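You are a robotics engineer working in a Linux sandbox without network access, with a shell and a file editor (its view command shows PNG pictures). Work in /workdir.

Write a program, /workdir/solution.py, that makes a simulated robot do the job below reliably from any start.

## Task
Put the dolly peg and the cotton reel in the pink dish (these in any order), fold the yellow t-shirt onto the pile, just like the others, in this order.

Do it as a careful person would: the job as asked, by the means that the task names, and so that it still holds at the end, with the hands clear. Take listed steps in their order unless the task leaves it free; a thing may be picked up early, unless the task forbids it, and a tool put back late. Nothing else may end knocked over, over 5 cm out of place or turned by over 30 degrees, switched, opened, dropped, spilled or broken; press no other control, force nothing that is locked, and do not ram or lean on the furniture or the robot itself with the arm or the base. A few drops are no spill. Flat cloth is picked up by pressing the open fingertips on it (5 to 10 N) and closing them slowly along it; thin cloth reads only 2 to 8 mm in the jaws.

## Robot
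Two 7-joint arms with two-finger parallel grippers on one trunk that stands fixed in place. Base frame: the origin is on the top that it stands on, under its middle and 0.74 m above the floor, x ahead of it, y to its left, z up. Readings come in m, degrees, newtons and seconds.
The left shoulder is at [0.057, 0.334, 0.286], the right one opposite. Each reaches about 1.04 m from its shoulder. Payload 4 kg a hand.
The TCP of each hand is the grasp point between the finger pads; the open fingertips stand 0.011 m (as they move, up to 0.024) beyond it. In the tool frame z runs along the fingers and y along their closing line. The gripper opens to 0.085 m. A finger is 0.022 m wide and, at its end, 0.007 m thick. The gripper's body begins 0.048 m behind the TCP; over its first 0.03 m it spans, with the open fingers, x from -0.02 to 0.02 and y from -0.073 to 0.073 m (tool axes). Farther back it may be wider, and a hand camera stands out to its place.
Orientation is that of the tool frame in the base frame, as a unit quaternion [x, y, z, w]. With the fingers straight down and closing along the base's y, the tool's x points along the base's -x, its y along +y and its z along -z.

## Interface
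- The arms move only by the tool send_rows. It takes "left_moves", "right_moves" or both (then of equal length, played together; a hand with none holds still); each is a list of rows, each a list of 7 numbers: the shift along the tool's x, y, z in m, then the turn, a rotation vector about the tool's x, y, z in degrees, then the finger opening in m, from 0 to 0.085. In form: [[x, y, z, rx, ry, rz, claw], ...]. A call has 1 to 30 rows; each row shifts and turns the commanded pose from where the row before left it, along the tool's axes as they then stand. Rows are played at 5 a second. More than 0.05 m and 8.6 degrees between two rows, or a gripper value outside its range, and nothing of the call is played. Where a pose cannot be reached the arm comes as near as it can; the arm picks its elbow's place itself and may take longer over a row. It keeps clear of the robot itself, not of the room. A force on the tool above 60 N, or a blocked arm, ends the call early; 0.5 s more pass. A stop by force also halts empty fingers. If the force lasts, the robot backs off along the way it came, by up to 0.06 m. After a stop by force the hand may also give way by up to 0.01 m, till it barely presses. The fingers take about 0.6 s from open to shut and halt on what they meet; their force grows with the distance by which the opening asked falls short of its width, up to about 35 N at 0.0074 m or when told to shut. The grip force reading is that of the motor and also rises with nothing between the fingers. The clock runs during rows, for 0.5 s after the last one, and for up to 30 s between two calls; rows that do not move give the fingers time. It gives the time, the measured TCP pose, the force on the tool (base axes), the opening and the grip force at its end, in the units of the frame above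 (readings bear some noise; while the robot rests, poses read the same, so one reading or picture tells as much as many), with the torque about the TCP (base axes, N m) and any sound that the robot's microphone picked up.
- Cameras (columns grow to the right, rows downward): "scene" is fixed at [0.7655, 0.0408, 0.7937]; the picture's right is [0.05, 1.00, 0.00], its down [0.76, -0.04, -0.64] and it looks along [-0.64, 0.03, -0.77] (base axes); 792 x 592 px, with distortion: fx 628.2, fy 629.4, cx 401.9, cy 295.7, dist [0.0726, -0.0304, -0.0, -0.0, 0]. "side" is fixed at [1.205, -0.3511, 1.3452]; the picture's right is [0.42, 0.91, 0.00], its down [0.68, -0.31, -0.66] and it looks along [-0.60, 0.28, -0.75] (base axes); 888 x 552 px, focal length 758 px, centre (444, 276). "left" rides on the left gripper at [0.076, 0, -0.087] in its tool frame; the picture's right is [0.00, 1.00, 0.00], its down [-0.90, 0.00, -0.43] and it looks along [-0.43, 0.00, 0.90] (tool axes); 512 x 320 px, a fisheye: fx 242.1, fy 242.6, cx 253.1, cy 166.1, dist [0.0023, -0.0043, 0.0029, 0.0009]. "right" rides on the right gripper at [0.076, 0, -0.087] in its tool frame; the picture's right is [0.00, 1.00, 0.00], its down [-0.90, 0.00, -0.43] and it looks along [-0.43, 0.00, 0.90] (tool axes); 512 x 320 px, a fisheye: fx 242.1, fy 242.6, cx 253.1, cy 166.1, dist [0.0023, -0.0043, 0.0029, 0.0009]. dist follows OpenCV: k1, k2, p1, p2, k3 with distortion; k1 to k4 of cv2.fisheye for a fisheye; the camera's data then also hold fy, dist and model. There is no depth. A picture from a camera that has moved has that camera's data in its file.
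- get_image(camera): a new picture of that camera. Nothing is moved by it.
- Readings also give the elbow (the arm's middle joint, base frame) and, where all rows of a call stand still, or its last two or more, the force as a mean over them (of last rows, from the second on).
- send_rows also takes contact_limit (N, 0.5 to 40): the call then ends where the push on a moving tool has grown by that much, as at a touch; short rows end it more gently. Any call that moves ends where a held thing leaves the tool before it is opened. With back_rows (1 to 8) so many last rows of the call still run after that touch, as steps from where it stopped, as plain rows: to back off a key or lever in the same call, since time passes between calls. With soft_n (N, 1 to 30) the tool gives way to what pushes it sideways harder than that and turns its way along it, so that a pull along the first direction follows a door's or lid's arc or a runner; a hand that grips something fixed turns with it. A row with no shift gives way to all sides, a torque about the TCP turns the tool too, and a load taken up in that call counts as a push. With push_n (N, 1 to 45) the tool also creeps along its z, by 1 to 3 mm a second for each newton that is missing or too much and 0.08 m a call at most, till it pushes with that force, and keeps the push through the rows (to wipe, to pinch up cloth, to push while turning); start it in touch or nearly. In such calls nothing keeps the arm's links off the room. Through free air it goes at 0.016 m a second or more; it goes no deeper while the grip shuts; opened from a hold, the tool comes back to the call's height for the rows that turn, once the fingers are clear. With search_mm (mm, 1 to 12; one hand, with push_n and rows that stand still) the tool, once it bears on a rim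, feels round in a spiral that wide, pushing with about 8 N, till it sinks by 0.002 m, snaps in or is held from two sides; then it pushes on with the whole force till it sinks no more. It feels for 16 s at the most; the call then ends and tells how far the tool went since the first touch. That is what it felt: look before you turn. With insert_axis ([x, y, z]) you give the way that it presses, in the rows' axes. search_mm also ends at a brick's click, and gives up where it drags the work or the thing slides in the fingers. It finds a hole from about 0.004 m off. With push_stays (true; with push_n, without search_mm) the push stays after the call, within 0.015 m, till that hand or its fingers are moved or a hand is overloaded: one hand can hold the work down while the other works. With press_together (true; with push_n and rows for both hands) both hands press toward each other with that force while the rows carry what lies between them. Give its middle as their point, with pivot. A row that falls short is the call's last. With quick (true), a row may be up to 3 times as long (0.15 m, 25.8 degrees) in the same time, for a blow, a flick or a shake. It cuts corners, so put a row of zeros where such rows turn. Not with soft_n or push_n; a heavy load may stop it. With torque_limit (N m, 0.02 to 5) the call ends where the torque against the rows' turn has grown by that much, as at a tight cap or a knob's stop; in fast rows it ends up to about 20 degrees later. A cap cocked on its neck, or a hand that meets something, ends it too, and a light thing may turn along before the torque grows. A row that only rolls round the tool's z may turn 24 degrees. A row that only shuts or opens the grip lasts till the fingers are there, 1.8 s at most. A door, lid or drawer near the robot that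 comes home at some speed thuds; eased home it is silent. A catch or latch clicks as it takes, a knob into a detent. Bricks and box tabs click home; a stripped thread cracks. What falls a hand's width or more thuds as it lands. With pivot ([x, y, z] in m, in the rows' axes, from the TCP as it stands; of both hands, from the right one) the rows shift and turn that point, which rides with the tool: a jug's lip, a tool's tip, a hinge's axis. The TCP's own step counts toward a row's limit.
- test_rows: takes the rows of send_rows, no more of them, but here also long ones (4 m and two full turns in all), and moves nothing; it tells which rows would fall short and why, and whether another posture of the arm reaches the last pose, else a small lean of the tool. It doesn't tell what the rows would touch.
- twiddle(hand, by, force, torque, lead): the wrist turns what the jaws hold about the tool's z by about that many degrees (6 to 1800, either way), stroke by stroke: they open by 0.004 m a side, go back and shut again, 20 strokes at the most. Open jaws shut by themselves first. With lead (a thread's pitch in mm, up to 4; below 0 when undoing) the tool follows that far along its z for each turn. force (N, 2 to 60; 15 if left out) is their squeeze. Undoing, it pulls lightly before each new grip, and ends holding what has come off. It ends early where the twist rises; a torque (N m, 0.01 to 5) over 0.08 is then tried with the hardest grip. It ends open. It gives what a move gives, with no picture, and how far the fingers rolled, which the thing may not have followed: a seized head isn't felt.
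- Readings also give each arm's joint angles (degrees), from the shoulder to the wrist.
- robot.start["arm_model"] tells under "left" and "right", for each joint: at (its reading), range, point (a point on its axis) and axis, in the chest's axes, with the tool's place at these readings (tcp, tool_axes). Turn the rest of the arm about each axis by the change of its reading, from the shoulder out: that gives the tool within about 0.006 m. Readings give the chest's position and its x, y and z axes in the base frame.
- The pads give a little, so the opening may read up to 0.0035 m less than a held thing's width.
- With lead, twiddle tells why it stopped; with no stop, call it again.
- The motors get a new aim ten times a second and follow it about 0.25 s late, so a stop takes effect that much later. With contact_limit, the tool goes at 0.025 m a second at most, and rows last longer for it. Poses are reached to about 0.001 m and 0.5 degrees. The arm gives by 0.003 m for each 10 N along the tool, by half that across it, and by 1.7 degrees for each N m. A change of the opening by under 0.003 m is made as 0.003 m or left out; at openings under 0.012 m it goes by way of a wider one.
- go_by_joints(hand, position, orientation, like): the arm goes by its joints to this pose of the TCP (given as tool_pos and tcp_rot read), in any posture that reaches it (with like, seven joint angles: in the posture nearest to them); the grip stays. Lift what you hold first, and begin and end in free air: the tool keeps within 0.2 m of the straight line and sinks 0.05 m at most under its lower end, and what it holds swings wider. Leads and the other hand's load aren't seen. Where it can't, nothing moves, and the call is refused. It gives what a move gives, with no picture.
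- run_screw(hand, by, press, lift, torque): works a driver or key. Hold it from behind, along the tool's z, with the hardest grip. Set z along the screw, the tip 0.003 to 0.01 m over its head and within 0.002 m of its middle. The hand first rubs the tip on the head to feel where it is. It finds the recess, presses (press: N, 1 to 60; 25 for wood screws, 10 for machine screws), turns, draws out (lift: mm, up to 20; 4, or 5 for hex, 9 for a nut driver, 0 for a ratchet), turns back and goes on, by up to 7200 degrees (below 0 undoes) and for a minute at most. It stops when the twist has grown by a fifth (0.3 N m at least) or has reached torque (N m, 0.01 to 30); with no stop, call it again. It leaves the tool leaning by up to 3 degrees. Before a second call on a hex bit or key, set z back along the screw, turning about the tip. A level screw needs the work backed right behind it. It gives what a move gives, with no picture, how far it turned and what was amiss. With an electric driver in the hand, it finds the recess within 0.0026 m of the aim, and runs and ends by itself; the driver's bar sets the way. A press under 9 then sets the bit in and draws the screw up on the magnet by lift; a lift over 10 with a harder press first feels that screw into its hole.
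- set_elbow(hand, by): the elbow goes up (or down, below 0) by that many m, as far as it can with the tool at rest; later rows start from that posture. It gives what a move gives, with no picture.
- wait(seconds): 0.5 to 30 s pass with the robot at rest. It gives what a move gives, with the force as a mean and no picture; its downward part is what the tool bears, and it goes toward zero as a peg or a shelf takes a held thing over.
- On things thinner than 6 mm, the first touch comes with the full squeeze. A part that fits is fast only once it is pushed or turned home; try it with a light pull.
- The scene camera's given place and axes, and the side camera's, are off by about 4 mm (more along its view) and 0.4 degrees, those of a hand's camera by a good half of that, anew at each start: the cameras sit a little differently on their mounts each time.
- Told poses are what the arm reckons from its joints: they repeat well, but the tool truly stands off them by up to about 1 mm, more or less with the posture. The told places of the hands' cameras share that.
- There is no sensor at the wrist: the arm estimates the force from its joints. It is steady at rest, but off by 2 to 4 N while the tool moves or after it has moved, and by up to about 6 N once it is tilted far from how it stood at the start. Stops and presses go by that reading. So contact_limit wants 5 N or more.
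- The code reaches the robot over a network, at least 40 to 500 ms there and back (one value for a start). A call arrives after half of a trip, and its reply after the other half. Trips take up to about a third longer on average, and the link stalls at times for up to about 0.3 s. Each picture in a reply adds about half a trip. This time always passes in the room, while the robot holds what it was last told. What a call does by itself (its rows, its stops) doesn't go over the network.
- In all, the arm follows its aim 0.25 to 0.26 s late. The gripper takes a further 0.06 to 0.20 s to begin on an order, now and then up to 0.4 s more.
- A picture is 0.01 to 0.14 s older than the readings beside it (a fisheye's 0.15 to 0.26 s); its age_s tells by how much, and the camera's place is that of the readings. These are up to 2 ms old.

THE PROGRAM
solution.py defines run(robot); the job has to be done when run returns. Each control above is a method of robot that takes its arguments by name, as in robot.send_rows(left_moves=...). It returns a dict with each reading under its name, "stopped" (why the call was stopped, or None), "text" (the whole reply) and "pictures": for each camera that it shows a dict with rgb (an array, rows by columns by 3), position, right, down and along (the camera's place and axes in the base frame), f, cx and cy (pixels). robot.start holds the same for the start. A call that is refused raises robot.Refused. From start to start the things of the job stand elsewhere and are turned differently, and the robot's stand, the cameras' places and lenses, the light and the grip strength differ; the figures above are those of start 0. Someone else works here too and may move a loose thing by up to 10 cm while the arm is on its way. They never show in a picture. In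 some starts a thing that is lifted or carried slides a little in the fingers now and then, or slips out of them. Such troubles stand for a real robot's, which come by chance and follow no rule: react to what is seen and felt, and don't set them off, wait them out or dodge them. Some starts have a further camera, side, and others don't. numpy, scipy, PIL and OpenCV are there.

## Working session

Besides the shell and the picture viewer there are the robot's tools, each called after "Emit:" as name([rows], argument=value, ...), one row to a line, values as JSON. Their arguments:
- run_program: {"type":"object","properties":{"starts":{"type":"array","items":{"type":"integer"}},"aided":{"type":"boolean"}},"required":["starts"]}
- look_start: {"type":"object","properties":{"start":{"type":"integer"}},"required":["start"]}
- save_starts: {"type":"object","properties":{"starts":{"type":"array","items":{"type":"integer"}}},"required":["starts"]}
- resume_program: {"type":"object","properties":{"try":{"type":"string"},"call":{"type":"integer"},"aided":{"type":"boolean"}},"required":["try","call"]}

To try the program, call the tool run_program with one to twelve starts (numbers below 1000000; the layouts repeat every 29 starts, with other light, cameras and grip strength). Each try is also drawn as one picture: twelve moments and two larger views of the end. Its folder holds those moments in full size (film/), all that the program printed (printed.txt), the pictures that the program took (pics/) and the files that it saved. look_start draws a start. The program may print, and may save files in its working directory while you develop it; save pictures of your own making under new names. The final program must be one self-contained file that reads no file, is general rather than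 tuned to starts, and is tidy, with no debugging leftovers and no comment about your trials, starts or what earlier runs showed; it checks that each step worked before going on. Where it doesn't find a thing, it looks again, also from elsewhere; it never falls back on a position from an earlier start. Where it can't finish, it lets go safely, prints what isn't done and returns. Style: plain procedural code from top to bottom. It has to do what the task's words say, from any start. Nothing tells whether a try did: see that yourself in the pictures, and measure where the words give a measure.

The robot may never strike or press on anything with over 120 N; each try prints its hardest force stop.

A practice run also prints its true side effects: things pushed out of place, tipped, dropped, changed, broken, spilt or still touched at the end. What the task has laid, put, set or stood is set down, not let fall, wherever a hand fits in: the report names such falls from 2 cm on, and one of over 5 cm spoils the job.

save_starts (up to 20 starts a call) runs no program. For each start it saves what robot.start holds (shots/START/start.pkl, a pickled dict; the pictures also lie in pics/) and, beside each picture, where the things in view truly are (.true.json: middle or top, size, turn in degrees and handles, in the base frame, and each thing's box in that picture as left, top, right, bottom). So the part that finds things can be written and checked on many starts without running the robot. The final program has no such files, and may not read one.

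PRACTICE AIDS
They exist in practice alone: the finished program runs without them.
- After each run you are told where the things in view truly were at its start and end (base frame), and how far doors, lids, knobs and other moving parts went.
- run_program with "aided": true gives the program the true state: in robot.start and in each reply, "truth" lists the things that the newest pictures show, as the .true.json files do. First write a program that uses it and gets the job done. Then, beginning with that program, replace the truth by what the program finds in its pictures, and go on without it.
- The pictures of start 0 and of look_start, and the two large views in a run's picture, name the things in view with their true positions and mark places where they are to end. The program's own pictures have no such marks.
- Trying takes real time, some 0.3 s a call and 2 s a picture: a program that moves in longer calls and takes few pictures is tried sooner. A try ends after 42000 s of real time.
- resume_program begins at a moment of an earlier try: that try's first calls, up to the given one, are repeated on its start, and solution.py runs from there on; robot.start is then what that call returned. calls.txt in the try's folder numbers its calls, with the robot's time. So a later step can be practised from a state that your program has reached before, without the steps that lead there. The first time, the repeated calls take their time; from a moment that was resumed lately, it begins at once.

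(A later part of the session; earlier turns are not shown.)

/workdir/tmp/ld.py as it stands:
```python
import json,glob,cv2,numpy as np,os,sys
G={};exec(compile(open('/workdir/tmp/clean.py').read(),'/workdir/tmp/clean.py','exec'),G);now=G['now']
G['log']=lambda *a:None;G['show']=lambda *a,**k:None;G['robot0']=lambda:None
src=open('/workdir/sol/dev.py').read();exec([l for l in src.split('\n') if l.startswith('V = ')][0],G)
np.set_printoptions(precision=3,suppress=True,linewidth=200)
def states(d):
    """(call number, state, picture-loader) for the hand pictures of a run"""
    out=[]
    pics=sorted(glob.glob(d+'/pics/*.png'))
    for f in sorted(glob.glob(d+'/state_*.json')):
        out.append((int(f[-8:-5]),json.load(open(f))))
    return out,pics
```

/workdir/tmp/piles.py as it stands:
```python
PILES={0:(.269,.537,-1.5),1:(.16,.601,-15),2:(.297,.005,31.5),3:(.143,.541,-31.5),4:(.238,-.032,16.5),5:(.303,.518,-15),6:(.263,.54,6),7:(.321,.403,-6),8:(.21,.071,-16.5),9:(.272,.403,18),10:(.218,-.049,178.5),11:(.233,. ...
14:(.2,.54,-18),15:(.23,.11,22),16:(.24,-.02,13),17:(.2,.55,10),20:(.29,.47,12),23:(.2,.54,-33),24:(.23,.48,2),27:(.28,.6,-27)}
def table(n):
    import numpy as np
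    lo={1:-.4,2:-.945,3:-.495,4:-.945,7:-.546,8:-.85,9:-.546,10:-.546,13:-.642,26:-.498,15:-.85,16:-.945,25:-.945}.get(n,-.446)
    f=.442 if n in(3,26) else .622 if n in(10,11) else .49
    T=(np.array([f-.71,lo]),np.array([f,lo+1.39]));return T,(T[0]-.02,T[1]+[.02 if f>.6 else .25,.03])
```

```bash
cd /workdir; cat sol/9_run.py sol/dev.py sol/variants.py sol/build.sh; ls runs | tail -15; ls tmp | head -100
```

```text
# ---------------------------------------------------------------- the job

def begin(robot):
    now.clear()
    now.update({"grip": {hand: 0.085 for hand in HANDS}, "gain": {}, "pictures": [], "dish stood": [],
                "table": (np.array([-0.16, -0.4]), np.array([0.5, 0.4])),
                "room": (np.array([-0.2, -0.44]), np.array([0.6, 0.44]))})
    note(robot.start)


def find_shirt(robot):
    """The view from above and the mask of the shirt, wherever and however it lies, or None."""
    frame = find(robot, "shirt")
    return frame and look_over(robot, frame[0], 0.42, 0.02)


def fold_shirt(robot):
    """Fold the shirt onto the pile, starting over till it lies there neatly."""
    while time_left():
        now["pile"] = now.get("pile") or find_pile(robot)
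        seen = find_shirt(robot)
        if now["pile"] is None or seen is None:
            return False
        choose_work_place()
        log('pile', now['pile'][0], np.degrees(now['pile'][1]), 'work', now['work'])
        stood = len(now["dish stood"])
        for _ in range(2):
            make_room(robot, ((now["work"] + [0.03, 0], np.pi / 2), (0.6, 0.5)), seen[0]["xy"][seen[1]][::20])
        if len(now["dish stood"]) > stood:
            seen = find_shirt(robot) or seen
        if fold_sides(robot, *seen) and fold_in_half(robot):
            bring_dish_back(robot, place(now["shirt"], np.mgrid[-0.1:0.11:0.02, -0.12:0.13:0.02].reshape(2, -1).T))
            now["pile"] = find_pile(robot) or now["pile"]
            if put_on_pile(robot) and lies_neatly(robot):
                return True
        log('AGAIN')
        put_down(robot)
        rest(robot, HANDS)
        now["pictures"] = [take_picture(robot, hand) for hand in HANDS] + now["pictures"][2:]
    return False


def run(robot):
    begin(robot)
    survey(robot)
    log('table', now['table'], now['room'])
    undone = []
    for name in ("reel", "peg"):
        if not put_in_dish(robot, name):
            undone.append(f"the {name} is not in the dish")
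    if undone or not fold_shirt(robot):
        undone.append("the t-shirt is not folded onto the pile")
    if "dish" in now and not bring_dish_back(robot):
        undone.append("the dish is not back in its place")
    rest(robot, HANDS)
    print("Not done: " + "; ".join(undone) if undone else "Done.")


import time as _time, json as _json, traceback as _tb
np.set_printoptions(precision=3, suppress=True, linewidth=220)
_T0 = _time.time()
def log(*a):
    with open('log.txt', 'a') as f: print(*a, file=f)
def _truth(r):
    t = r.get('truth')
    return t if isinstance(t, list) else (t or {}).get('things', [])
class Spy:
    def __init__(s, robot): s.r = robot; s.start = robot.start; s.Refused = robot.Refused; s.n = 0; s.truth = {t['name']: t for t in _truth(robot.start)}
    def __getattr__(s, name):
        def call(**kw):
            import inspect
            who = '/'.join(f.function for f in inspect.stack(0)[1:5] if f.function not in ('move', 'set_grip', '<listcomp>', 'run', '_run'))
            s.n += 1
            if _time.time() - _T0 > V.get('limit', 7000): raise TimeoutError
            try: r = getattr(s.r, name)(**kw)
            except s.Refused as e: log(s.n, name, who, 'REFUSED', e); raise
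            for t in _truth(r): s.truth[t['name']] = t
            if V.get('dz') and 'left_tool_pos' in r:
                r = dict(r)
                for h in HANDS: r[h + '_tool_pos'] = [round(a - b, 4) for a, b in zip(r[h + '_tool_pos'], (0, 0, V['dz']))]
            opts = {k: (len(v) if k.endswith('moves') else v) for k, v in kw.items() if k not in ('position', 'orientation', 'like')}
            line = f"{s.n} t={r.get('time', 0):.1f} real={_time.time() - _T0:.0f} {who} {opts}"
            if name == 'get_image':
                with open('state_%03d.json' % s.n, 'w') as f: _json.dump({'poses': {h: now[h].tolist() for h in HANDS}, 'open': {h: width_in(h) for h in HANDS}, 'gain': {h: g.tolist() for h, g in now['gain'].items()}, 'table': np.array(now['table']).tolist(), 'truth': _truth(r), 'who': who}, f)
            elif 'left_tool_pos' in r:
                for h in HANDS:
                    if h + '_moves' in kw or kw.get('hand') == h:
                        line += f"\n      {h[0]} {r[h + '_tool_pos']} F{r[h + '_force']} o{r[h + '_opening']} g{r[h + '_finger_force']} q{[round(q) for q in r[h + '_joint angles']]}"
                if r['stopped']: line += '\n      STOP ' + str(r['stopped'])
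                for l in r['text'].split('\n'):
                    if l and not l.startswith(('time', 'left_', 'right_', 'chest', 'truth')) and 'joints allow' not in l: line += '\n      # ' + l[:300]
            log(line)
            return r
        return call
_run = run
def run(robot):
    global SPY
    SPY = Spy(robot)
    try: _run(SPY)
    except Exception:
        log(_tb.format_exc()); print(_tb.format_exc()[-300:])
import os as _os
START = int(_os.getcwd().split('start')[-1])
V = dict(aside=0.15, notch=0.02, long=0.44, sleeve=0.215, hem=(0.125, 0.41), gather2=(0.02, 0.016), whole=0.8, edge=(0.022, 0.035), wide=0.215, sweep1=0.025, sweep2=0.02, sweep3=0.035, hemin=0.018, hemspan=0.068, short=0.055, grips=(0.047, 0.038, 0.03), sidein=0.027, open=0.055, tilt=0.09, back=0.0, endz=0.02, off=0.03)
exec(open('/workdir/sol/variants.py').read())
_shown = [0]
def robot0(): return SPY
def show(robot, tag, view=None, mask=None, outline=None, spots=None, cam=True):
    _shown[0] += 1; name = 'v%02d_%s' % (_shown[0], tag.split()[0])
    if view is not None:
        im = view['rgb'][..., ::-1].copy(); im[~view['known']] //= 2
        im[cv2.Canny(mask.astype('u1') * 255, 1, 2) > 0] = (255, 0, 0)
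        if outline is not None: cv2.polylines(im, [((outline - view['xy'][0, 0]) / view['cell'])[:, ::-1].astype('i4')], True, (0, 0, 255), 1)
        for p in ([] if spots is None else spots): cv2.circle(im, tuple(int(v) for v in ((p - view['xy'][0, 0]) / view['cell'])[::-1]), 4, (255, 0, 255), -1)
        cv2.putText(im, tag, (4, im.shape[0] - 8), 0, .55, (0, 0, 255), 2); cv2.imwrite(name + '_top.png', im)
    if cam:
        spot = np.r_[now['pile'][0] if tag[:3] in ('end', 'ove') or tag == 'down' and now['left'][2] > 0.045 else now['work'] + [0.08, 0], 0.1]; best = None
        for cam in ('scene', 'side'):
            c = robot.start['pictures'].get(cam)
            if c:
                d = spot - c['position']; z = d @ c['along']; h, w = c['rgb'].shape[:2]
                room = min((w / 2 - abs(d @ c['right']) / z * c['f']), (h / 2 - abs(d @ c['down']) / z * c['f'])) * z / c['f']
                score = min(room, .33) - .02 * z
                if best is None or score > best[0]: best = (score, cam)
        p = robot.get_image(camera=best[1])['pictures'][best[1]]; cv2.imwrite(name + '_cam.png', p['rgb'][..., ::-1])
    t = SPY.truth.get('yellow t-shirt', {})
    log('SHOW', tag, {k: t.get(k) for k in ('centre', 'own_corners', 'neck', 'lies_open', 'top_z')})

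_plan = plan
def plan(ways, start=None):
    if start: return _plan(ways, start)
    tr = _plan(ways); n = len(next(iter(tr.values())))
    for h in tr:
        c = [strain(h, tr[h][k, :6], tr[OTHER[h]][k, :6] if OTHER[h] in tr else None)[0] for k in range(n)]
        if max(c) > 0.8: log('   STRAIN', h, np.round(max(c), 2), int(np.argmax(c)), '/', n, tr[h][np.argmax(c), :6])
    return tr

V.update(limit=11500)
if START in (1, 4, 11): V.update(short=0.04, grips=(0.033, 0.028, 0.04), tilt=0.14)
if START in (5, 7): V.update(short=0.035, grips=(0.026, 0.033, 0.04), open=0.06, tilt=0.21)
if START in (2, 6, 13, 4, 7, 22): V.update(sweep3=0.0)
cd /workdir/sol; cat [1-9]_*.py > /workdir/tmp/clean.py; cat /workdir/tmp/clean.py dev.py > /workdir/solution.py; python -c "import ast;ast.parse(open('/workdir/solution.py').read())"
012_start6
012_start7
012_start9
013_start0
013_start1
013_start10
013_start11
013_start13
013_start2
013_start22
013_start3
013_start4
013_start5
013_start6
013_start7
a.png
b.png
cal.py
cam.py
clean.py
crop.py
d.py
data011.pkl
data012.pkl
ev.py
feas.py
feas2.py
fl.png
fl.py
fs.py
fs2.py
g.png
g1.png
g2.png
grid.py
kin.py
lay.py
layouts.py
ld.py
lib0.py
m.png
m0.txt
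m10.txt
m13.txt
m2.txt
m7.txt
mkdata.py
mock
mont.py
mv.py
o.png
o2.png
piles.py
pin.py
put.txt
sol012
sol_011
states.py
t.py
t3_all_0.024.png
t3_flap_0.024.png
t3_sling_0.017.png
t3_sling_0.024.png
tr.py
```

```bash
cd /workdir/tmp; cat kin.py; cat tr.py; cat grid.py; grep -h '^pile' ../runs/01[23]_start*/log.txt | awk '{print}' | sort | uniq | head -40
```

```text
from ld import *
from piles import *
import time
globals().update({k:G[k] for k in 'place unit strain HANDS OTHER SIDE rest_pose plan'.split()})
V=G['V'];V.update(eval(os.environ.get('V','{}')))
what=sys.argv[1].split(',');ns=[int(a) for a in sys.argv[2].split(',')] if len(sys.argv)>2 else sorted(PILES)
pp=G['plan_pair'];out=[]
def spy(*a,**k):
    t=time.time();b=pp(*a,**k);tr=plan({h:[(p,None) for p in w] for h,w in b[2].items()},b[1])
    c=np.array([[strain(h,tr[h][k,:6],tr[OTHER[h]][k,:6])[0] for h in HANDS] for k in range(len(tr['left']))]);k=c.max(1).argmax()
    d=lambda p:'%4.0f|%3.0f %3.0f'%tuple(np.degrees(p[3:6]))
    out.append('%.1f L%.1f R%.1f @%d/%d take l(%s) r(%s) end l(%s) r(%s) %.1fs'%(b[0],*c.max(0),k,len(c),d(b[1]['left']),d(b[1]['right']),d(tr['left'][-1]),d(tr['right'][-1]),time.time()-t))
    if os.environ.get('D'):
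        for k in range(len(c)): print(k,c[k].round(1),tr['left'][k,:3],d(tr['left'][k]),tr['right'][k,:3],d(tr['right'][k]))
    raise StopIteration
G['plan_pair']=spy
def grid(w,l): return np.mgrid[-w/2:w/2:.002,-l/2:l/2:.002].reshape(2,-1).T
for n in ns:
    x,y,a=PILES[n];now['table'],now['room']=table(n);now['pile']=(np.array([x,y]),np.radians(a));G['choose_work_place']();now['grip']={h:0 for h in HANDS}
    for h in HANDS: now[h]=rest_pose(h)
    near=SIDE[now['hands'][0]];wx,wy=now['work'];fr=(np.array([wx,wy+near*.21]),-near*np.pi/2);sx=min(now['table'][1][0]-.17,.33)
    for w in what:
      try:
        if w=='lay': G['lay_flat'](None,fr,place(fr,np.array([(.228,.09),(.137,.407)])*[-near,1]))
        if w=='diag':
            f2=(np.array([wx+.17,wy+near*.14]),fr[1]-near*.87);G['lay_flat'](None,f2,place(f2,np.array([(.228,.09),(.125,.38)])*[-near,1]))
        if w=='far': G['fold_far_side'](None,fr,place(fr,np.array([(.228,.09),(.137,.407)])*[-near,1]),np.array([.087,.087]))
        if w=='half':
            now['shirt']=(np.array([sx,wy]),fr[1]);G['look_at_folded']=lambda *a:(place(now['shirt'],grid(.18,.415)),np.array([.18,.415]));G['fold_in_half'](None)
        if w=='put':
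            c=abs(wy+near*.21);pull=max(c-.335,min(max(c-V['aside'],0),.22+abs(abs(wy)-.36)*0 if abs(wy)>.2 else 1));now['shirt']=(np.array([sx,wy+near*(.1-pull)]),fr[1]);G['look_at_folded']=lambda *a:(place(now['shirt'],grid(.18,.215)),np.array([.18,.215]));G['put_on_pile'](None)
      except StopIteration: print(n,(x,y,a),now['work'],w,out[-1])
import sys,glob,re,ast,numpy as np
for run in sorted(glob.glob(f'/workdir/runs/{sys.argv[1]}_start*'),key=lambda s:int(s.split('start')[1])):
    pos={};n=0;print(run[-10:])
    for l in open(run+'/log.txt'):
        m=re.match(r'      ([lr]) (\[.*?\]) F\S+ \S+ \S+ o([\d.]+)',l)
        if m: pos[m[1]]=(np.array(eval(m[2])),float(m[3]))
        if l.startswith('SHOW trail'):
            t=ast.literal_eval(l[l.index('{'):]);h=min(pos,key=lambda k:pos[k][0][2]);p=pos[h][0]-[0,0,.024]
            P=np.array(t['own_corners']+[t['neck']]);d=np.linalg.norm(P-p,axis=1);n+=1
            if n<=int(sys.argv[2]): print('  ',l[5:16],h,p.round(2),' hem0 %.2f hem1 %.2f tip2 %.2f tip3 %.2f neck %.2f'%tuple(d),' z',P[:,2].round(3))
import sys,glob,cv2,numpy as np
# grid.py batch out width starts tags
b,out,w=sys.argv[1],sys.argv[2],int(sys.argv[3]);starts=sys.argv[4].split(',');tags=sys.argv[5].split(',')
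rows=[]
for s in starts:
    row=[]
    for t in tags:
        t,_,k=t.partition(':')
        f=sorted(glob.glob(f'/workdir/runs/{b}_start{s}/v*_{t}.png'));im=np.full((w,w,3),60,'u1')
        if f and int(k or 0)<len(f):
            a=cv2.imread(f[int(k or 0)])
            if 'top' in t: m=int(a.shape[0]*.1);lab=a[-30:,:250].copy();a=a[m:-m,m:-m].copy();a[-30:,:250]=lab
            sc=w/max(a.shape[:2]);a=cv2.resize(a,None,fx=sc,fy=sc,interpolation=cv2.INTER_AREA)[:w,:w];im[:a.shape[0],:a.shape[1]]=a
        cv2.putText(im,s,(3,14),0,.5,(255,0,255),2);row.append(im)
    rows.append(np.hstack(row))
cv2.imwrite(out,np.vstack(rows))
pile [ 0.218 -0.049] 178.5
pile [ 0.219 -0.051] 180.0 work [0.27 0.36]
pile [ 0.246 -0.024] 14.999999999999998 work [ 0.25  -0.387]
pile [0.143 0.541] 328.5
pile [0.145 0.539] 328.5 work [0.21 0.02]
pile [0.16  0.599] 345.0 work [0.236 0.02 ]
pile [0.16  0.601] 345.0
pile [0.231 0.042] 195.0 work [0.27  0.405]
pile [0.263 0.54 ] 6.0
pile [0.263 0.54 ] 6.0 work [0.232 0.02 ]
pile [0.267 0.606] 4.5
pile [0.269 0.536] -1.5000000000000002 work [0.232 0.02 ]
pile [0.269 0.537] -1.5000000000000002
pile [0.272 0.403] 18.0
pile [0.294 0.005] 31.5 work [ 0.25  -0.376]
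pile [0.297 0.005] 31.5
pile [0.297 0.005] 31.5 work [ 0.25  -0.376]
pile [0.303 0.518] 345.0
pile [0.303 0.518] 345.0 work [0.232 0.02 ]
pile [0.309 0.274] 345.0 work [ 0.25 -0.09]
pile [0.311 0.273] 345.0
pile [0.321 0.403] 353.99999999999994
pile [0.322 0.402] 353.99999999999994 work [0.232 0.02 ]
pile [0.322 0.607] 352.5 work [0.232 0.02 ]
pile [0.322 0.61 ] 352.5
```

```bash
cd /workdir/tmp; cat ld.py piles.py | cut -c1-600; sed -i "s/^    near=SIDE\[now\['hands'\]\[0\]\]/    if os.environ.get('REV'): now['hands']=now['hands'][::-1]\n    near=SIDE[now['hands'][0]]/" kin.py; nproc; (python kin.py put > k0.txt &  REV=1 python kin.py put > k1.txt; wait); cut -c1-170 k0.txt; echo; cut -c1-170 k1.txt
```

```text
import json,glob,cv2,numpy as np,os,sys
G={};exec(compile(open('/workdir/tmp/clean.py').read(),'/workdir/tmp/clean.py','exec'),G);now=G['now']
G['log']=lambda *a:None;G['show']=lambda *a,**k:None;G['robot0']=lambda:None
src=open('/workdir/sol/dev.py').read();exec([l for l in src.split('\n') if l.startswith('V = ')][0],G)
np.set_printoptions(precision=3,suppress=True,linewidth=200)
def states(d):
    """(call number, state, picture-loader) for the hand pictures of a run"""
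    out=[]
    pics=sorted(glob.glob(d+'/pics/*.png'))
    for f in sorted(glob.glob(d+'/state_*.json')):
        out.append((int(f[-8:-5]),json.load(open(f))))
    return out,pics
PILES={0:(.269,.537,-1.5),1:(.16,.601,-15),2:(.297,.005,31.5),3:(.143,.541,-31.5),4:(.238,-.032,16.5),5:(.303,.518,-15),6:(.263,.54,6),7:(.321,.403,-6),8:(.21,.071,-16.5),9:(.272,.403,18),10:(.218,-.049,178.5),11:(.233,.042,195),12:(.267,.606,4.5),13:(.311,.273,-15),22:(.322,.61,-7.5),26:(.243,.52,21),
14:(.2,.54,-18),15:(.23,.11,22),16:(.24,-.02,13),17:(.2,.55,10),20:(.29,.47,12),23:(.2,.54,-33),24:(.23,.48,2),27:(.28,.6,-27)}
def table(n):
    import numpy as np
    lo={1:-.4,2:-.945,3:-.495,4:-.945,7:-.546,8:-.85,9:-.546,10:-.546,13:-.642,26:-.498,15:-.85,16:-.945,25:-.945}.get(n,-.446)
    f=.442 if n in(3,26) else .622 if n in(10,11) else .49
    T=(np.array([f-.71,lo]),np.array([f,lo+1.39]));return T,(T[0]-.02,T[1]+[.02 if f>.6 else .25,.03])
2
0 (0.269, 0.537, -1.5) [0.232 0.02 ] put 0.4 L0.0 R0.0 @19/23 take l(   0| -4  -5) r(   0|-32  -5) end l( -92| -1   1) r( -92| -9  32) 1.2s
1 (0.16, 0.601, -15) [0.232 0.02 ] put 0.6 L0.0 R0.1 @22/23 take l(   0| -4  -5) r(   0|-32  -5) end l(-105|-16   4) r(-105|-35  44) 1.2s
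2 (0.297, 0.005, 31.5) [ 0.25  -0.376] put 1.3 L0.0 R0.1 @0/21 take l(  45|-26 -19) r( -30|-15  14) end l( 121| -8 -21) r( 121| -8  10) 0.9s
3 (0.143, 0.541, -31.5) [0.21 0.02] put 2.1 L0.4 R0.4 @5/23 take l(   0| -8  -5) r( 165|-52   8) end l(-121|-15   5) r(  59|-41  43) 1.9s
4 (0.238, -0.032, 16.5) [ 0.25  -0.397] put 1.3 L0.0 R0.1 @0/17 take l(  45|-26 -19) r( -30|-15  14) end l( 106|-13 -21) r( 106| -8   9) 0.8s
5 (0.303, 0.518, -15) [0.232 0.02 ] put 0.4 L0.0 R0.0 @20/23 take l(   0| -4  -5) r(   0|-32  -5) end l(-105| -4   1) r(-105| -4  39) 1.2s
6 (0.263, 0.54, 6) [0.232 0.02 ] put 0.3 L0.0 R0.0 @22/23 take l(   0| -4  -5) r(   0|-32  -5) end l( -84| -1  -2) r( -84| -7  27) 1.2s
7 (0.321, 0.403, -6) [0.232 0.02 ] put 0.4 L0.0 R0.1 @14/21 take l(   0| -4  -5) r(   0|-32  -5) end l( -96|  2  -5) r( -96| -5  25) 1.1s
8 (0.21, 0.071, -16.5) [ 0.25 -0.36] put 1.3 L0.0 R0.1 @0/17 take l(  45|-26 -19) r( -30|-15  14) end l(  74|-19  -9) r(  74|  6  10) 0.8s
9 (0.272, 0.403, 18) [0.232 0.02 ] put 0.3 L0.0 R0.0 @0/23 take l(   0| -4  -5) r(   0|-32  -5) end l( -72| -4 -26) r( -72| -0   5) 1.2s
10 (0.218, -0.049, 178.5) [0.27 0.36] put 1.0 L0.2 R0.2 @0/17 take l(  -0| -4  -5) r( 180| -0  -5) end l(  88| -5  -1) r( 268| 24  -8) 0.8s
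11 (0.233, 0.042, 195) [0.27  0.405] put 1.1 L0.2 R0.4 @11/17 take l(  -0| -4  -5) r( 180| -0  -5) end l( 105| -3  -3) r( 285| 31  -1) 0.8s
12 (0.267, 0.606, 4.5) [0.232 0.02 ] put 0.4 L0.0 R0.0 @0/23 take l(   0| -4  -5) r(   0|-32  -5) end l( -85| -1   4) r( -85| -2  40) 0.9s
13 (0.311, 0.273, -15) [ 0.25 -0.09] put 0.3 L0.0 R0.1 @11/19 take l(  -0| -0  -5) r(   0|-28  -5) end l(-105| -6  -8) r(-105| -3  23) 1.0s
14 (0.2, 0.54, -18) [0.232 0.02 ] put 0.5 L0.0 R0.0 @13/23 take l(   0| -4  -5) r(   0|-32  -5) end l(-108|-13   1) r(-108|-29  39) 1.2s
15 (0.23, 0.11, 22) [ 0.25 -0.36] put 1.4 L0.0 R0.1 @0/17 take l(  45|-26 -19) r( -30|-15  14) end l( 112|-26 -14) r( 112| -6  16) 0.8s
16 (0.24, -0.02, 13) [ 0.25 -0.38] put 1.3 L0.0 R0.1 @0/17 take l(  45|-26 -19) r( -30|-15  14) end l( 103|-10 -18) r( 103|-10  12) 0.8s
17 (0.2, 0.55, 10) [0.232 0.02 ] put 0.4 L0.0 R0.0 @0/23 take l(   0| -4  -5) r(   0|-32  -5) end l( -80| -4   1) r( -80| -8  30) 1.1s
20 (0.29, 0.47, 12) [0.232 0.02 ] put 0.3 L0.0 R0.0 @18/23 take l(   0| -4  -5) r(   0|-32  -5) end l( -78| -1 -12) r( -78| -4  17) 1.1s
22 (0.322, 0.61, -7.5) [0.232 0.02 ] put 0.5 L0.0 R0.0 @20/23 take l(   0| -4  -5) r(   0|-32  -5) end l( -97| -4   4) r( -97| -1  46) 1.1s
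23 (0.2, 0.54, -33) [0.232 0.02 ] put 0.9 L0.0 R0.2 @22/23 take l(   0| -4  -5) r(   0|-32  -5) end l(-123|-24   4) r(-123|-39  44) 1.3s
24 (0.23, 0.48, 2) [0.232 0.02 ] put 0.3 L0.0 R0.0 @21/23 take l(   0| -4  -5) r(   0|-32  -5) end l( -88| -4  -5) r( -88|-14  24) 1.2s
26 (0.243, 0.52, 21) [0.21 0.02] put 0.4 L0.0 R0.0 @20/23 take l(   0| -8  -5) r(   0|-40  -5) end l( -69|  2  -8) r( -69|  1  22) 0.9s
27 (0.28, 0.6, -27) [0.232 0.02 ] put 0.6 L0.0 R0.1 @22/23 take l(   0| -4  -5) r(   0|-32  -5) end l(-117|-10  10) r(-117|-12  48) 1.1s

0 (0.269, 0.537, -1.5) [0.232 0.02 ] put 0.6 L0.0 R0.1 @0/23 take l(   0| -4   5) r( -30| 23  -8) end l(  89| -1  -7) r(  88|  1  25) 1.3s
1 (0.16, 0.601, -15) [0.232 0.02 ] put 0.7 L0.0 R0.1 @0/23 take l(   0| -4   5) r( -30| 23  -8) end l(  75|  2   1) r(  75|-20  37) 1.2s
2 (0.297, 0.005, 31.5) [ 0.25  -0.376] put 0.3 L0.0 R0.0 @14/21 take l(-180|  0  -5) r(   0| -8  -5) end l(-239| 13  -0) r( -59| -3   1) 0.7s
3 (0.143, 0.541, -31.5) [0.21 0.02] put 1.5 L0.0 R0.3 @0/21 take l(   0| -8   5) r( -45| 12  -5) end l(  59|  0  -4) r(  59|-32  37) 1.5s
4 (0.238, -0.032, 16.5) [ 0.25  -0.397] put 0.3 L0.0 R0.0 @3/21 take l(-180|  0  -5) r(  -0| -8  -5) end l(-254| 15  -0) r( -74| -2   1) 0.6s
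5 (0.303, 0.518, -15) [0.232 0.02 ] put 0.6 L0.0 R0.1 @0/21 take l(   0| -4   5) r( -30| 23  -8) end l(  75| -2  -7) r(  75|  3  22) 1.3s
6 (0.263, 0.54, 6) [0.232 0.02 ] put 0.6 L0.0 R0.1 @0/23 take l(   0| -4   5) r( -30| 23  -8) end l(  96| -1  -7) r(  96|  2  23) 1.4s
7 (0.321, 0.403, -6) [0.232 0.02 ] put 0.6 L0.0 R0.1 @0/18 take l(   0| -4   5) r( -30| 23  -8) end l(  84| -4 -14) r(  84|  2  14) 0.8s
8 (0.21, 0.071, -16.5) [ 0.25 -0.36] put 0.3 L0.0 R0.1 @19/20 take l(   0| -0  -5) r(   0|-28  -5) end l(-106|-19 -10) r(-106| -5  17) 0.5s
9 (0.272, 0.403, 18) [0.232 0.02 ] put 0.6 L0.0 R0.1 @0/20 take l(   0| -4   5) r( -30| 23  -8) end l( 108| -0 -20) r( 108| -3  11) 1.1s
10 (0.218, -0.049, 178.5) [0.27 0.36] put 1.1 L0.2 R0.1 @0/21 take l(  45| 10  18) r(   0| -8   5) end l( -92| -3 -16) r( -92| -9  12) 1.4s
11 (0.233, 0.042, 195) [0.27  0.405] put 1.0 L0.1 R0.1 @16/23 take l(  30|-13  -2) r( -30|-29  22) end l( -75| -8 -13) r( -75| -3  16) 1.2s
12 (0.267, 0.606, 4.5) [0.232 0.02 ] put 0.7 L0.0 R0.1 @0/23 take l(   0| -4   5) r( -30| 23  -8) end l(  95| -1  -1) r(  95|  1  38) 1.4s
13 (0.311, 0.273, -15) [ 0.25 -0.09] put 0.6 L0.0 R0.1 @0/17 take l(   0| -4   5) r( -30| 23  -8) end l(  75| -6 -14) r(  75|  4  13) 1.0s
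14 (0.2, 0.54, -18) [0.232 0.02 ] put 0.6 L0.0 R0.1 @0/21 take l(   0| -4   5) r( -30| 23  -8) end l(  72|  2  -5) r(  72|-15  27) 0.9s
15 (0.23, 0.11, 22) [ 0.25 -0.36] put 0.3 L0.1 R0.0 @11/23 take l(-180|  0  -5) r(   0| -8  -5) end l(-248| 14  18) r( -68| -9   9) 0.8s
16 (0.24, -0.02, 13) [ 0.25 -0.38] put 0.3 L0.0 R0.0 @4/20 take l(-180|  0  -5) r(   0| -8  -5) end l(-257| 15  -3) r( -77| -2   2) 0.4s
17 (0.2, 0.55, 10) [0.232 0.02 ] put 0.6 L0.0 R0.1 @0/23 take l(   0| -4   5) r( -30| 23  -8) end l( 100|  2  -4) r( 100| -8  24) 1.2s
20 (0.29, 0.47, 12) [0.232 0.02 ] put 0.6 L0.0 R0.1 @0/21 take l(   0| -4   5) r( -30| 23  -8) end l( 102|  2 -14) r( 102|  3  15) 0.9s
22 (0.322, 0.61, -7.5) [0.232 0.02 ] put 0.7 L0.0 R0.1 @0/23 take l(   0| -4   5) r( -30| 23  -8) end l(  83| -1  -1) r(  83|  9  39) 1.1s
23 (0.2, 0.54, -33) [0.232 0.02 ] put 0.7 L0.0 R0.1 @0/21 take l(   0| -4   5) r( -30| 23  -8) end l(  57| -1  -2) r(  57|-16  33) 1.0s
24 (0.23, 0.48, 2) [0.232 0.02 ] put 0.6 L0.0 R0.1 @0/20 take l(   0| -4   5) r( -30| 23  -8) end l(  92|  2 -14) r(  92| -6  14) 0.9s
26 (0.243, 0.52, 21) [0.21 0.02] put 1.3 L0.0 R0.3 @0/23 take l(   0| -8   5) r( -45| 12  -5) end l( 111|  2 -10) r( 111|  0  21) 1.1s
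27 (0.28, 0.6, -27) [0.232 0.02 ] put 0.7 L0.0 R0.1 @0/23 take l(   0| -4   5) r( -30| 23  -8) end l(  63| -1  -1) r(  63| -2  39) 1.1s
```

```bash
cd /workdir/runs; for b in $(ls | cut -d_ -f1 | sort -u); do n=$(ls -d ${b}_* | wc -l); echo "== $b n=$n"; for d in $(ls -d ${b}_* | head -3); do if [ -f $d/log.txt ]; then echo "  $d $(grep -o 't=[0-9.]* real=[0-9]*' $d/log.txt | tail -1)"; else echo "  $d (no log) $(tail -1 $d/calls.txt | cut -c1-80)"; fi; done; done
```

```text
== 003 n=1
  003_start13 (no log) 10 11.5 s get_image
== 004 n=1
  004_start13 (no log) 11 26.4 s get_image
== 005 n=12
  005_start1 (no log) 10 21.2 s get_image
  005_start10 (no log) 10 23.4 s get_image
  005_start11 (no log) 10 24.7 s get_image
== 006 n=10
  006_start100 (no log) 31 80.0 s get_image
  006_start129 (no log) 31 78.9 s get_image
  006_start13 (no log) 31 75.2 s get_image
== 007 n=1
  007_start2 (no log) 4 15.0 s wait
== 008 n=1
  008_start8 (no log) 4 15.4 s wait
== 009 n=12
  009_start0 t=0.0 real=221
  009_start1 t=145.3 real=680
  009_start10 t=394.4 real=1481
== 010 n=9
  010_start0 t=119.5 real=402
  010_start1 t=109.2 real=375
  010_start10 t=115.0 real=361
== 011 n=12
  011_start0 t=0.0 real=4505
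  011_start1 t=0.0 real=4166
  011_start10 t=0.0 real=4837
== 012 n=12
  012_start0 t=0.0 real=7726
  012_start1 t=0.0 real=8802
  012_start10 t=341.2 real=8817
== 013 n=12
  013_start0 t=786.0 real=9045
  013_start1 t=549.6 real=11804
  013_start10 t=507.7 real=11559
```

```bash
cd /workdir/runs/013_start2; grep -v '^      \|^near\|STRAIN' log.txt | cut -c1-170 | sed -n '55,200p'
```

```text
pile [0.297 0.005] 31.5 work [ 0.25  -0.376]
54 t=99.2 real=323 slide_dish/make_room/fold_shirt {'right_moves': 11}
55 t=0.0 real=325 take_picture/slide_dish/make_room/fold_shirt {'camera': 'right'}
56 t=101.2 real=332 slide_dish/make_room/fold_shirt {'right_moves': 2}
57 t=103.0 real=339 slide_dish/make_room/fold_shirt {'right_moves': 1, 'contact_limit': 8}
58 t=104.6 real=346 slide_dish/make_room/fold_shirt {'right_moves': 3}
59 t=107.0 real=360 slide_dish/make_room/fold_shirt {'right_moves': 9}
60 t=108.2 real=364 slide_dish/make_room/fold_shirt {'right_moves': 2}
61 t=109.7 real=370 slide_dish/make_room/fold_shirt {'right_moves': 5}
62 t=114.3 real=385 rest/slide_dish/make_room {'right_moves': 16}
63 t=118.5 real=400 look_at/find_dish/slide_dish {'right_moves': 14}
64 t=0.0 real=401 take_picture/look_at/find_dish/slide_dish {'camera': 'right'}
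65 t=122.2 real=414 look_at/find/find_shirt {'right_moves': 14}
66 t=0.0 real=416 take_picture/look_at/find/find_shirt {'camera': 'right'}
67 t=123.9 real=422 look_over/find_shirt/fold_shirt {'right_moves': 1, 'left_moves': 1}
68 t=0.0 real=423 take_picture/look_over/find_shirt/fold_shirt {'camera': 'right'}
69 t=124.9 real=427 trail/draw_out/fold_sides {'right_moves': 1, 'left_moves': 1}
70 t=127.6 real=467 pinch/trail/draw_out {'right_moves': 7}
71 t=132.8 real=713 pinch/trail/draw_out {'right_moves': 4, 'push_n': 8}
72 t=139.3 real=1102 carry/trail/draw_out {'right_moves': 29}
73 t=143.0 real=1244 look_at/trail/draw_out {'left_moves': 12}
74 t=0.0 real=1248 take_picture/look_at/trail/draw_out {'camera': 'left'}
75 t=0.0 real=1255 show/trail/draw_out/fold_sides {'camera': 'scene'}
SHOW trail 0.342 {'centre': [0.3, -0.464, 0.019], 'own_corners': [[0.394, -0.285, 0.002], [0.337, -0.427, 0.004], [0.338, -0.618, 0.043], [0.178, -0.301, 0.001]], 'neck':
76 t=145.3 real=1301 let_go/draw_out/fold_sides {'right_moves': 1}
77 t=146.5 real=1312 let_go/draw_out/fold_sides {'right_moves': 3}
78 t=150.3 real=1327 trail/draw_out/fold_sides {'right_moves': 12, 'left_moves': 12}
79 t=152.9 real=1346 pinch/trail/draw_out {'right_moves': 10}
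80 t=156.9 real=1482 pinch/trail/draw_out {'right_moves': 4, 'push_n': 8}
81 t=163.5 real=1673 carry/trail/draw_out {'right_moves': 29}
82 t=167.2 real=1790 look_at/trail/draw_out {'left_moves': 12}
83 t=0.0 real=1794 take_picture/look_at/trail/draw_out {'camera': 'left'}
84 t=0.0 real=1801 show/trail/draw_out/fold_sides {'camera': 'scene'}
SHOW trail 0.387 {'centre': [0.332, -0.414, 0.017], 'own_corners': [[0.288, -0.368, 0.036], [0.39, -0.239, 0.002], [0.289, -0.22, 0.008], [0.325, -0.607, 0.034]], 'neck':
85 t=168.8 real=1839 let_go/draw_out/fold_sides {'right_moves': 1}
86 t=169.9 real=1846 let_go/draw_out/fold_sides {'right_moves': 3}
87 t=173.7 real=1857 trail/draw_out/fold_sides {'right_moves': 12, 'left_moves': 12}
88 t=175.7 real=1863 stand_up/unwind/trail/draw_out {'hand': 'right'}
89 t=178.8 real=1883 pinch/trail/draw_out {'right_moves': 12}
90 t=183.6 real=2056 pinch/trail/draw_out {'right_moves': 4, 'push_n': 8}
91 t=190.2 real=2310 carry/trail/draw_out {'right_moves': 29}
92 t=193.2 real=2405 look_at/trail/draw_out {'left_moves': 12}
93 t=0.0 real=2410 take_picture/look_at/trail/draw_out {'camera': 'left'}
94 t=0.0 real=2419 show/trail/draw_out/fold_sides {'camera': 'scene'}
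SHOW trail 0.410 {'centre': [0.309, -0.407, 0.02], 'own_corners': [[0.332, -0.185, 0.002], [0.25, -0.369, 0.005], [0.34, -0.596, 0.057], [0.389, -0.304, 0.005]], 'neck': 
95 t=196.2 real=2519 pinch/draw_out/fold_sides {'left_moves': 6}
96 t=199.4 real=2655 pinch/draw_out/fold_sides {'left_moves': 4, 'push_n': 8}
97 t=206.4 real=2942 carry/draw_out/fold_sides {'left_moves': 30, 'right_moves': 30}
98 t=208.2 real=3037 carry/draw_out/fold_sides {'left_moves': 5, 'right_moves': 5}
99 t=209.3 real=3086 let_go/put_down/fold_sides {'left_moves': 1, 'right_moves': 1}
100 t=211.3 real=3129 let_go/put_down/fold_sides {'left_moves': 3, 'right_moves': 3}
101 t=215.3 real=3145 look_over/fold_sides/fold_shirt {'right_moves': 13, 'left_moves': 13}
102 t=217.4 real=3152 stand_up/unwind/look_over/fold_sides {'hand': 'right'}
103 t=0.0 real=3156 take_picture/look_over/fold_sides/fold_shirt {'camera': 'right'}
104 t=0.0 real=3160 show/find_side/fold_sides/fold_shirt {'camera': 'scene'}
SHOW side -1 0.75 0.10 0.310 {'centre': [0.256, -0.388, 0.009], 'own_corners': [[0.157, -0.159, 0.018], [0.267, -0.312, 0.002], [0.167, -0.557, 0.031], [0.464, -0.281, 0.
LOOK whole 0.72 up 1 edge 0.229 -0.052 [0.232 0.093 0.138 0.388] 141.0
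pair 0.03 right [ 0.448 -0.28   0.008 -0.681  0.     0.   ] -> [ 0.291 -0.501  0.018 -1.571] left [ 0.159 -0.167  0.008 -0.681  0.     0.   ] -> [ 0.201 -0.176  0.018 -1.
grips [0.215 0.085 0.125 0.41 ] goal (array([ 0.25 , -0.586]), 1.5707963267948966)
105 t=222.7 real=3200 pinch/lay_flat/fold_sides {'right_moves': 15, 'left_moves': 15}
106 t=226.3 real=3329 pinch/lay_flat/fold_sides {'right_moves': 4, 'left_moves': 4, 'push_n': 8}
107 t=232.0 real=3578 carry/lay_flat/fold_sides {'right_moves': 25, 'left_moves': 25}
108 t=236.9 real=3796 carry/lay_flat/fold_sides {'right_moves': 15, 'left_moves': 15}
109 t=0.0 real=3800 show/lay_flat/fold_sides/fold_shirt {'camera': 'scene'}
SHOW laid {'centre': [0.236, -0.368, 0.006], 'own_corners': [[0.128, -0.167, 0.031], [0.335, -0.124, 0.014], [0.495, -0.438, 0.011], [0.036, -0.52, 0.014]], 'neck': [0.26
110 t=240.2 real=3914 carry/lay_down/lay_flat {'right_moves': 12, 'left_moves': 12}
111 t=0.0 real=3918 show/lay_down/lay_flat/fold_sides {'camera': 'scene'}
SHOW down {'centre': [0.272, -0.368, 0.007], 'own_corners': [[0.203, -0.169, 0.031], [0.335, -0.124, 0.013], [0.495, -0.438, 0.01], [0.292, -0.518, 0.017]], 'neck': [0.26
112 t=241.6 real=3968 let_go/lay_down/lay_flat {'left_moves': 1, 'right_moves': 1}
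113 t=243.7 real=4028 let_go/lay_down/lay_flat {'left_moves': 4, 'right_moves': 4}
114 t=250.8 real=4069 carry/put_down/fold_sides {'left_moves': 28, 'right_moves': 28}
115 t=252.4 real=4075 let_go/put_down/fold_sides {'left_moves': 1, 'right_moves': 1}
116 t=253.6 real=4080 let_go/put_down/fold_sides {'left_moves': 3, 'right_moves': 3}
117 t=257.5 real=4099 look_over/fold_sides/fold_shirt {'right_moves': 13, 'left_moves': 13}
118 t=0.0 real=4100 take_picture/look_over/fold_sides/fold_shirt {'camera': 'right'}
119 t=0.0 real=4104 show/find_side/fold_sides/fold_shirt {'camera': 'scene'}
SHOW side -1 0.72 0.06 0.331 {'centre': [0.271, -0.368, 0.006], 'own_corners': [[0.219, -0.168, 0.019], [0.335, -0.124, 0.013], [0.495, -0.438, 0.01], [0.303, -0.511, 0.0
LOOK whole 0.88 up 0 edge 0.095 0.055 [0.219 0.088 0.125 0.405] 99.00000000000001
pair 0.07 right [ 0.471 -0.435  0.008 -1.433  0.     0.   ] -> [ 0.309 -0.47   0.018 -1.433] left [ 0.328 -0.137  0.008 -1.433  0.     0.   ] -> [ 0.361 -0.145  0.018 -1.
120 t=262.2 real=4164 pinch/fold_far_side/fold_sides {'right_moves': 13, 'left_moves': 13}
121 t=270.0 real=4493 pinch/fold_far_side/fold_sides {'right_moves': 4, 'left_moves': 4, 'push_n': 8}
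122 t=273.8 real=4629 carry/lay_down/fold_far_side {'right_moves': 12, 'left_moves': 12}
123 t=0.0 real=4634 show/lay_down/fold_far_side/fold_sides {'camera': 'scene'}
SHOW down {'centre': [0.317, -0.371, 0.008], 'own_corners': [[0.295, -0.166, 0.02], [0.36, -0.133, 0.025], [0.317, -0.47, 0.014], [0.359, -0.51, 0.019]], 'neck': [0.337, 
124 t=275.2 real=4675 let_go/lay_down/fold_far_side {'left_moves': 1, 'right_moves': 1}
125 t=276.6 real=4718 let_go/lay_down/fold_far_side {'left_moves': 4, 'right_moves': 4}
126 t=280.2 real=4731 look_over/look_at_folded/fold_in_half {'right_moves': 11, 'left_moves': 11}
127 t=0.0 real=4733 take_picture/look_over/look_at_folded/fold_in_half {'camera': 'right'}
128 t=0.0 real=4735 show/look_at_folded/fold_in_half/fold_shirt {'camera': 'scene'}
SHOW folded 0.180 0.412 0.96 {'centre': [0.318, -0.37, 0.008], 'own_corners': [[0.295, -0.166, 0.02], [0.349, -0.134, 0.015], [0.319, -0.466, 0.021], [0.362, -0.51, 0.02]
pair 0.24 left [ 0.246 -0.178  0.01  -0.203  0.342 -0.07 ] -> [ 0.249 -0.283  0.024 -0.   ] right [ 0.367 -0.154  0.01   0.059 -0.139 -0.008] -> [ 0.385 -0.275  0.024  0.
129 t=284.7 real=4762 pinch/fold_in_half/fold_shirt {'left_moves': 15, 'right_moves': 15}
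130 t=292.5 real=5247 pinch/fold_in_half/fold_shirt {'left_moves': 4, 'right_moves': 4, 'push_n': 8}
131 t=298.1 real=5562 carry/lay_down/fold_in_half {'left_moves': 21, 'right_moves': 21}
132 t=0.0 real=5569 show/lay_down/fold_in_half/fold_shirt {'camera': 'scene'}
SHOW down {'centre': [0.31, -0.223, 0.014], 'own_corners': [[0.329, -0.29, 0.029], [0.372, -0.263, 0.026], [0.311, -0.246, 0.018], [0.352, -0.286, 0.016]], 'neck': [0.327
133 t=299.5 real=5620 let_go/lay_down/fold_in_half {'left_moves': 1, 'right_moves': 1}
134 t=300.9 real=5676 let_go/lay_down/fold_in_half {'left_moves': 3, 'right_moves': 3}
135 t=304.0 real=5704 look_at/find_dish/bring_dish_back {'right_moves': 12}
136 t=0.0 real=5705 take_picture/look_at/find_dish/bring_dish_back {'camera': 'right'}
137 t=308.0 real=5721 rest/slide_dish/<genexpr> {'left_moves': 15}
138 t=310.4 real=5729 slide_dish/<genexpr>/bring_dish_back {'right_moves': 9}
139 t=0.0 real=5731 take_picture/slide_dish/<genexpr>/bring_dish_back {'camera': 'right'}
140 t=312.4 real=5738 slide_dish/<genexpr>/bring_dish_back {'right_moves': 2}
141 t=314.4 real=5744 slide_dish/<genexpr>/bring_dish_back {'right_moves': 1, 'contact_limit': 8}
142 t=316.0 real=5752 slide_dish/<genexpr>/bring_dish_back {'right_moves': 3}
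143 t=318.4 real=5766 slide_dish/<genexpr>/bring_dish_back {'right_moves': 9}
144 t=319.8 real=5772 slide_dish/<genexpr>/bring_dish_back {'right_moves': 2}
145 t=321.4 real=5778 slide_dish/<genexpr>/bring_dish_back {'right_moves': 5}
146 t=325.4 real=5793 rest/slide_dish/<genexpr> {'right_moves': 13}
147 t=328.4 real=5802 stand_up/unwind/rest/slide_dish {'hand': 'right'}
148 t=331.4 real=5812 look_at/find_dish/slide_dish {'right_moves': 12}
149 t=0.0 real=5813 take_picture/look_at/find_dish/slide_dish {'camera': 'right'}
150 t=336.6 real=5830 look_at/find/find_pile {'right_moves': 18}
151 t=0.0 real=5832 take_picture/look_at/find/find_pile {'camera': 'right'}
152 t=339.6 real=5839 look_over/look_at_folded/put_on_pile {'right_moves': 6, 'left_moves': 6}
153 t=0.0 real=5840 take_picture/look_over/look_at_folded/put_on_pile {'camera': 'right'}
154 t=0.0 real=5842 show/look_at_folded/put_on_pile/fold_shirt {'camera': 'scene'}
SHOW folded 0.190 0.208 0.98 {'centre': [0.306, -0.223, 0.014], 'own_corners': [[0.296, -0.31, 0.009], [0.359, -0.314, 0.033], [0.305, -0.238, 0.019], [0.348, -0.286, 0.0
pair 1.14 right [ 0.24  -0.288  0.012 -0.465 -0.334  0.268] -> [ 0.305 -0.07   0.062  2.121] left [ 0.378 -0.28   0.012  0.844 -0.346 -0.253] -> [0.233 0.048 0.062 2.121]
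155 t=344.2 real=5863 pinch/put_on_pile/fold_shirt {'right_moves': 16, 'left_moves': 16}
156 t=352.4 real=6340 pinch/put_on_pile/fold_shirt {'right_moves': 4, 'left_moves': 4, 'push_n': 8}
157 t=354.6 real=6471 carry/put_on_pile/fold_shirt {'right_moves': 8, 'left_moves': 8}
158 t=0.0 real=6478 take_picture/put_on_pile/fold_shirt {'camera': 'left'}
159 t=0.0 real=6487 take_picture/put_on_pile/fold_shirt {'camera': 'right'}
160 t=0.0 real=6501 show/put_on_pile/fold_shirt {'camera': 'scene'}
SHOW lifted 103 545 {'centre': [0.325, -0.166, 0.044], 'own_corners': [[0.235, -0.212, 0.086], [0.338, -0.191, 0.115], [0.334, -0.195, 0.029], [0.378, -0.202, 0.072]], 'n
161 t=361.3 real=6778 carry/put_on_pile/fold_shirt {'right_moves': 27, 'left_moves': 27}
162 t=0.0 real=6783 show/put_on_pile/fold_shirt {'camera': 'scene'}
SHOW over {'centre': [0.402, 0.107, 0.14], 'own_corners': [[0.476, 0.017, 0.259], [0.413, 0.114, 0.254], [0.428, 0.119, 0.148], [0.484, 0.084, 0.006]], 'neck': [0.435, 0.
163 t=364.6 real=6940 carry/lay_down/put_on_pile {'right_moves': 12, 'left_moves': 12}
164 t=0.0 real=6946 show/lay_down/put_on_pile/fold_shirt {'camera': 'scene'}
SHOW down {'centre': [0.333, 0.066, 0.045], 'own_corners': [[0.311, -0.05, 0.092], [0.27, 0.029, 0.073], [0.333, 0.035, 0.05], [0.481, 0.094, 0.006]], 'neck': [0.322, 0.0
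165 t=365.9 real=7006 let_go/lay_down/put_on_pile {'left_moves': 1, 'right_moves': 1}
166 t=367.1 real=7050 let_go/lay_down/put_on_pile {'left_moves': 3, 'right_moves': 3}
167 t=372.4 real=7079 look_over/lies_neatly/fold_shirt {'left_moves': 23, 'right_moves': 23}
168 t=0.0 real=7080 take_picture/look_over/lies_neatly/fold_shirt {'camera': 'left'}
169 t=374.3 real=7085 look_over/lies_neatly/fold_shirt {'left_moves': 2, 'right_moves': 2}
170 t=0.0 real=7087 take_picture/look_over/lies_neatly/fold_shirt {'camera': 'left'}
171 t=0.0 real=7089 show/lies_neatly/fold_shirt {'camera': 'scene'}
SHOW end 0.196 0.249 0.88 {'centre': [0.333, 0.066, 0.043], 'own_corners': [[0.299, -0.08, 0.064], [0.237, -0.007, 0.065], [0.333, 0.034, 0.049], [0.481, 0.094, 0.006]], 
END [ 0.022 -0.037  0.007  0.071] 7.789199829101562
AGAIN
172 t=377.4 real=7097 rest/fold_shirt {'left_moves': 7, 'right_moves': 7}
173 t=0.0 real=7098 take_picture/fold_shirt {'camera': 'left'}
174 t=0.0 real=7099 take_picture/fold_shirt {'camera': 'right'}
```

```bash
cd /workdir/runs/013_start2; ls v*; cd /workdir/tmp; python - <<'E'
import cv2,numpy as np,glob
fs=sorted(glob.glob('/workdir/runs/013_start2/v*_cam.png'))[3:15]
ims=[]
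for f in fs:
    a=cv2.imread(f);a=a[120:520,60:560];a=cv2.resize(a,(400,320),interpolation=cv2.INTER_AREA);cv2.putText(a,f.split('/')[-1],(4,16),0,.5,(255,0,255),2);ims.append(a)
cv2.imwrite('g.png',np.vstack([np.hstack(ims[i:i+4]) for i in range(0,12,4)]))
E
```

```text
v01_trail_cam.png
v01_trail_top.png
v02_trail_cam.png
v02_trail_top.png
v03_trail_cam.png
v03_trail_top.png
v04_side_cam.png
v04_side_top.png
v05_laid_cam.png
v06_down_cam.png
v07_side_cam.png
v07_side_top.png
v08_down_cam.png
v09_folded_cam.png
v09_folded_top.png
v10_down_cam.png
v11_folded_cam.png
v11_folded_top.png
v12_lifted_cam.png
v12_lifted_top.png
v13_over_cam.png
v14_down_cam.png
v15_end_cam.png
v15_end_top.png
v16_trail_cam.png
v16_trail_top.png
v17_trail_cam.png
v17_trail_top.png
v18_trail_cam.png
v18_trail_top.png
v19_side_cam.png
v19_side_top.png
v20_side_top.png
v21_trail_cam.png
v21_trail_top.png
v22_trail_cam.png
v22_trail_top.png
```

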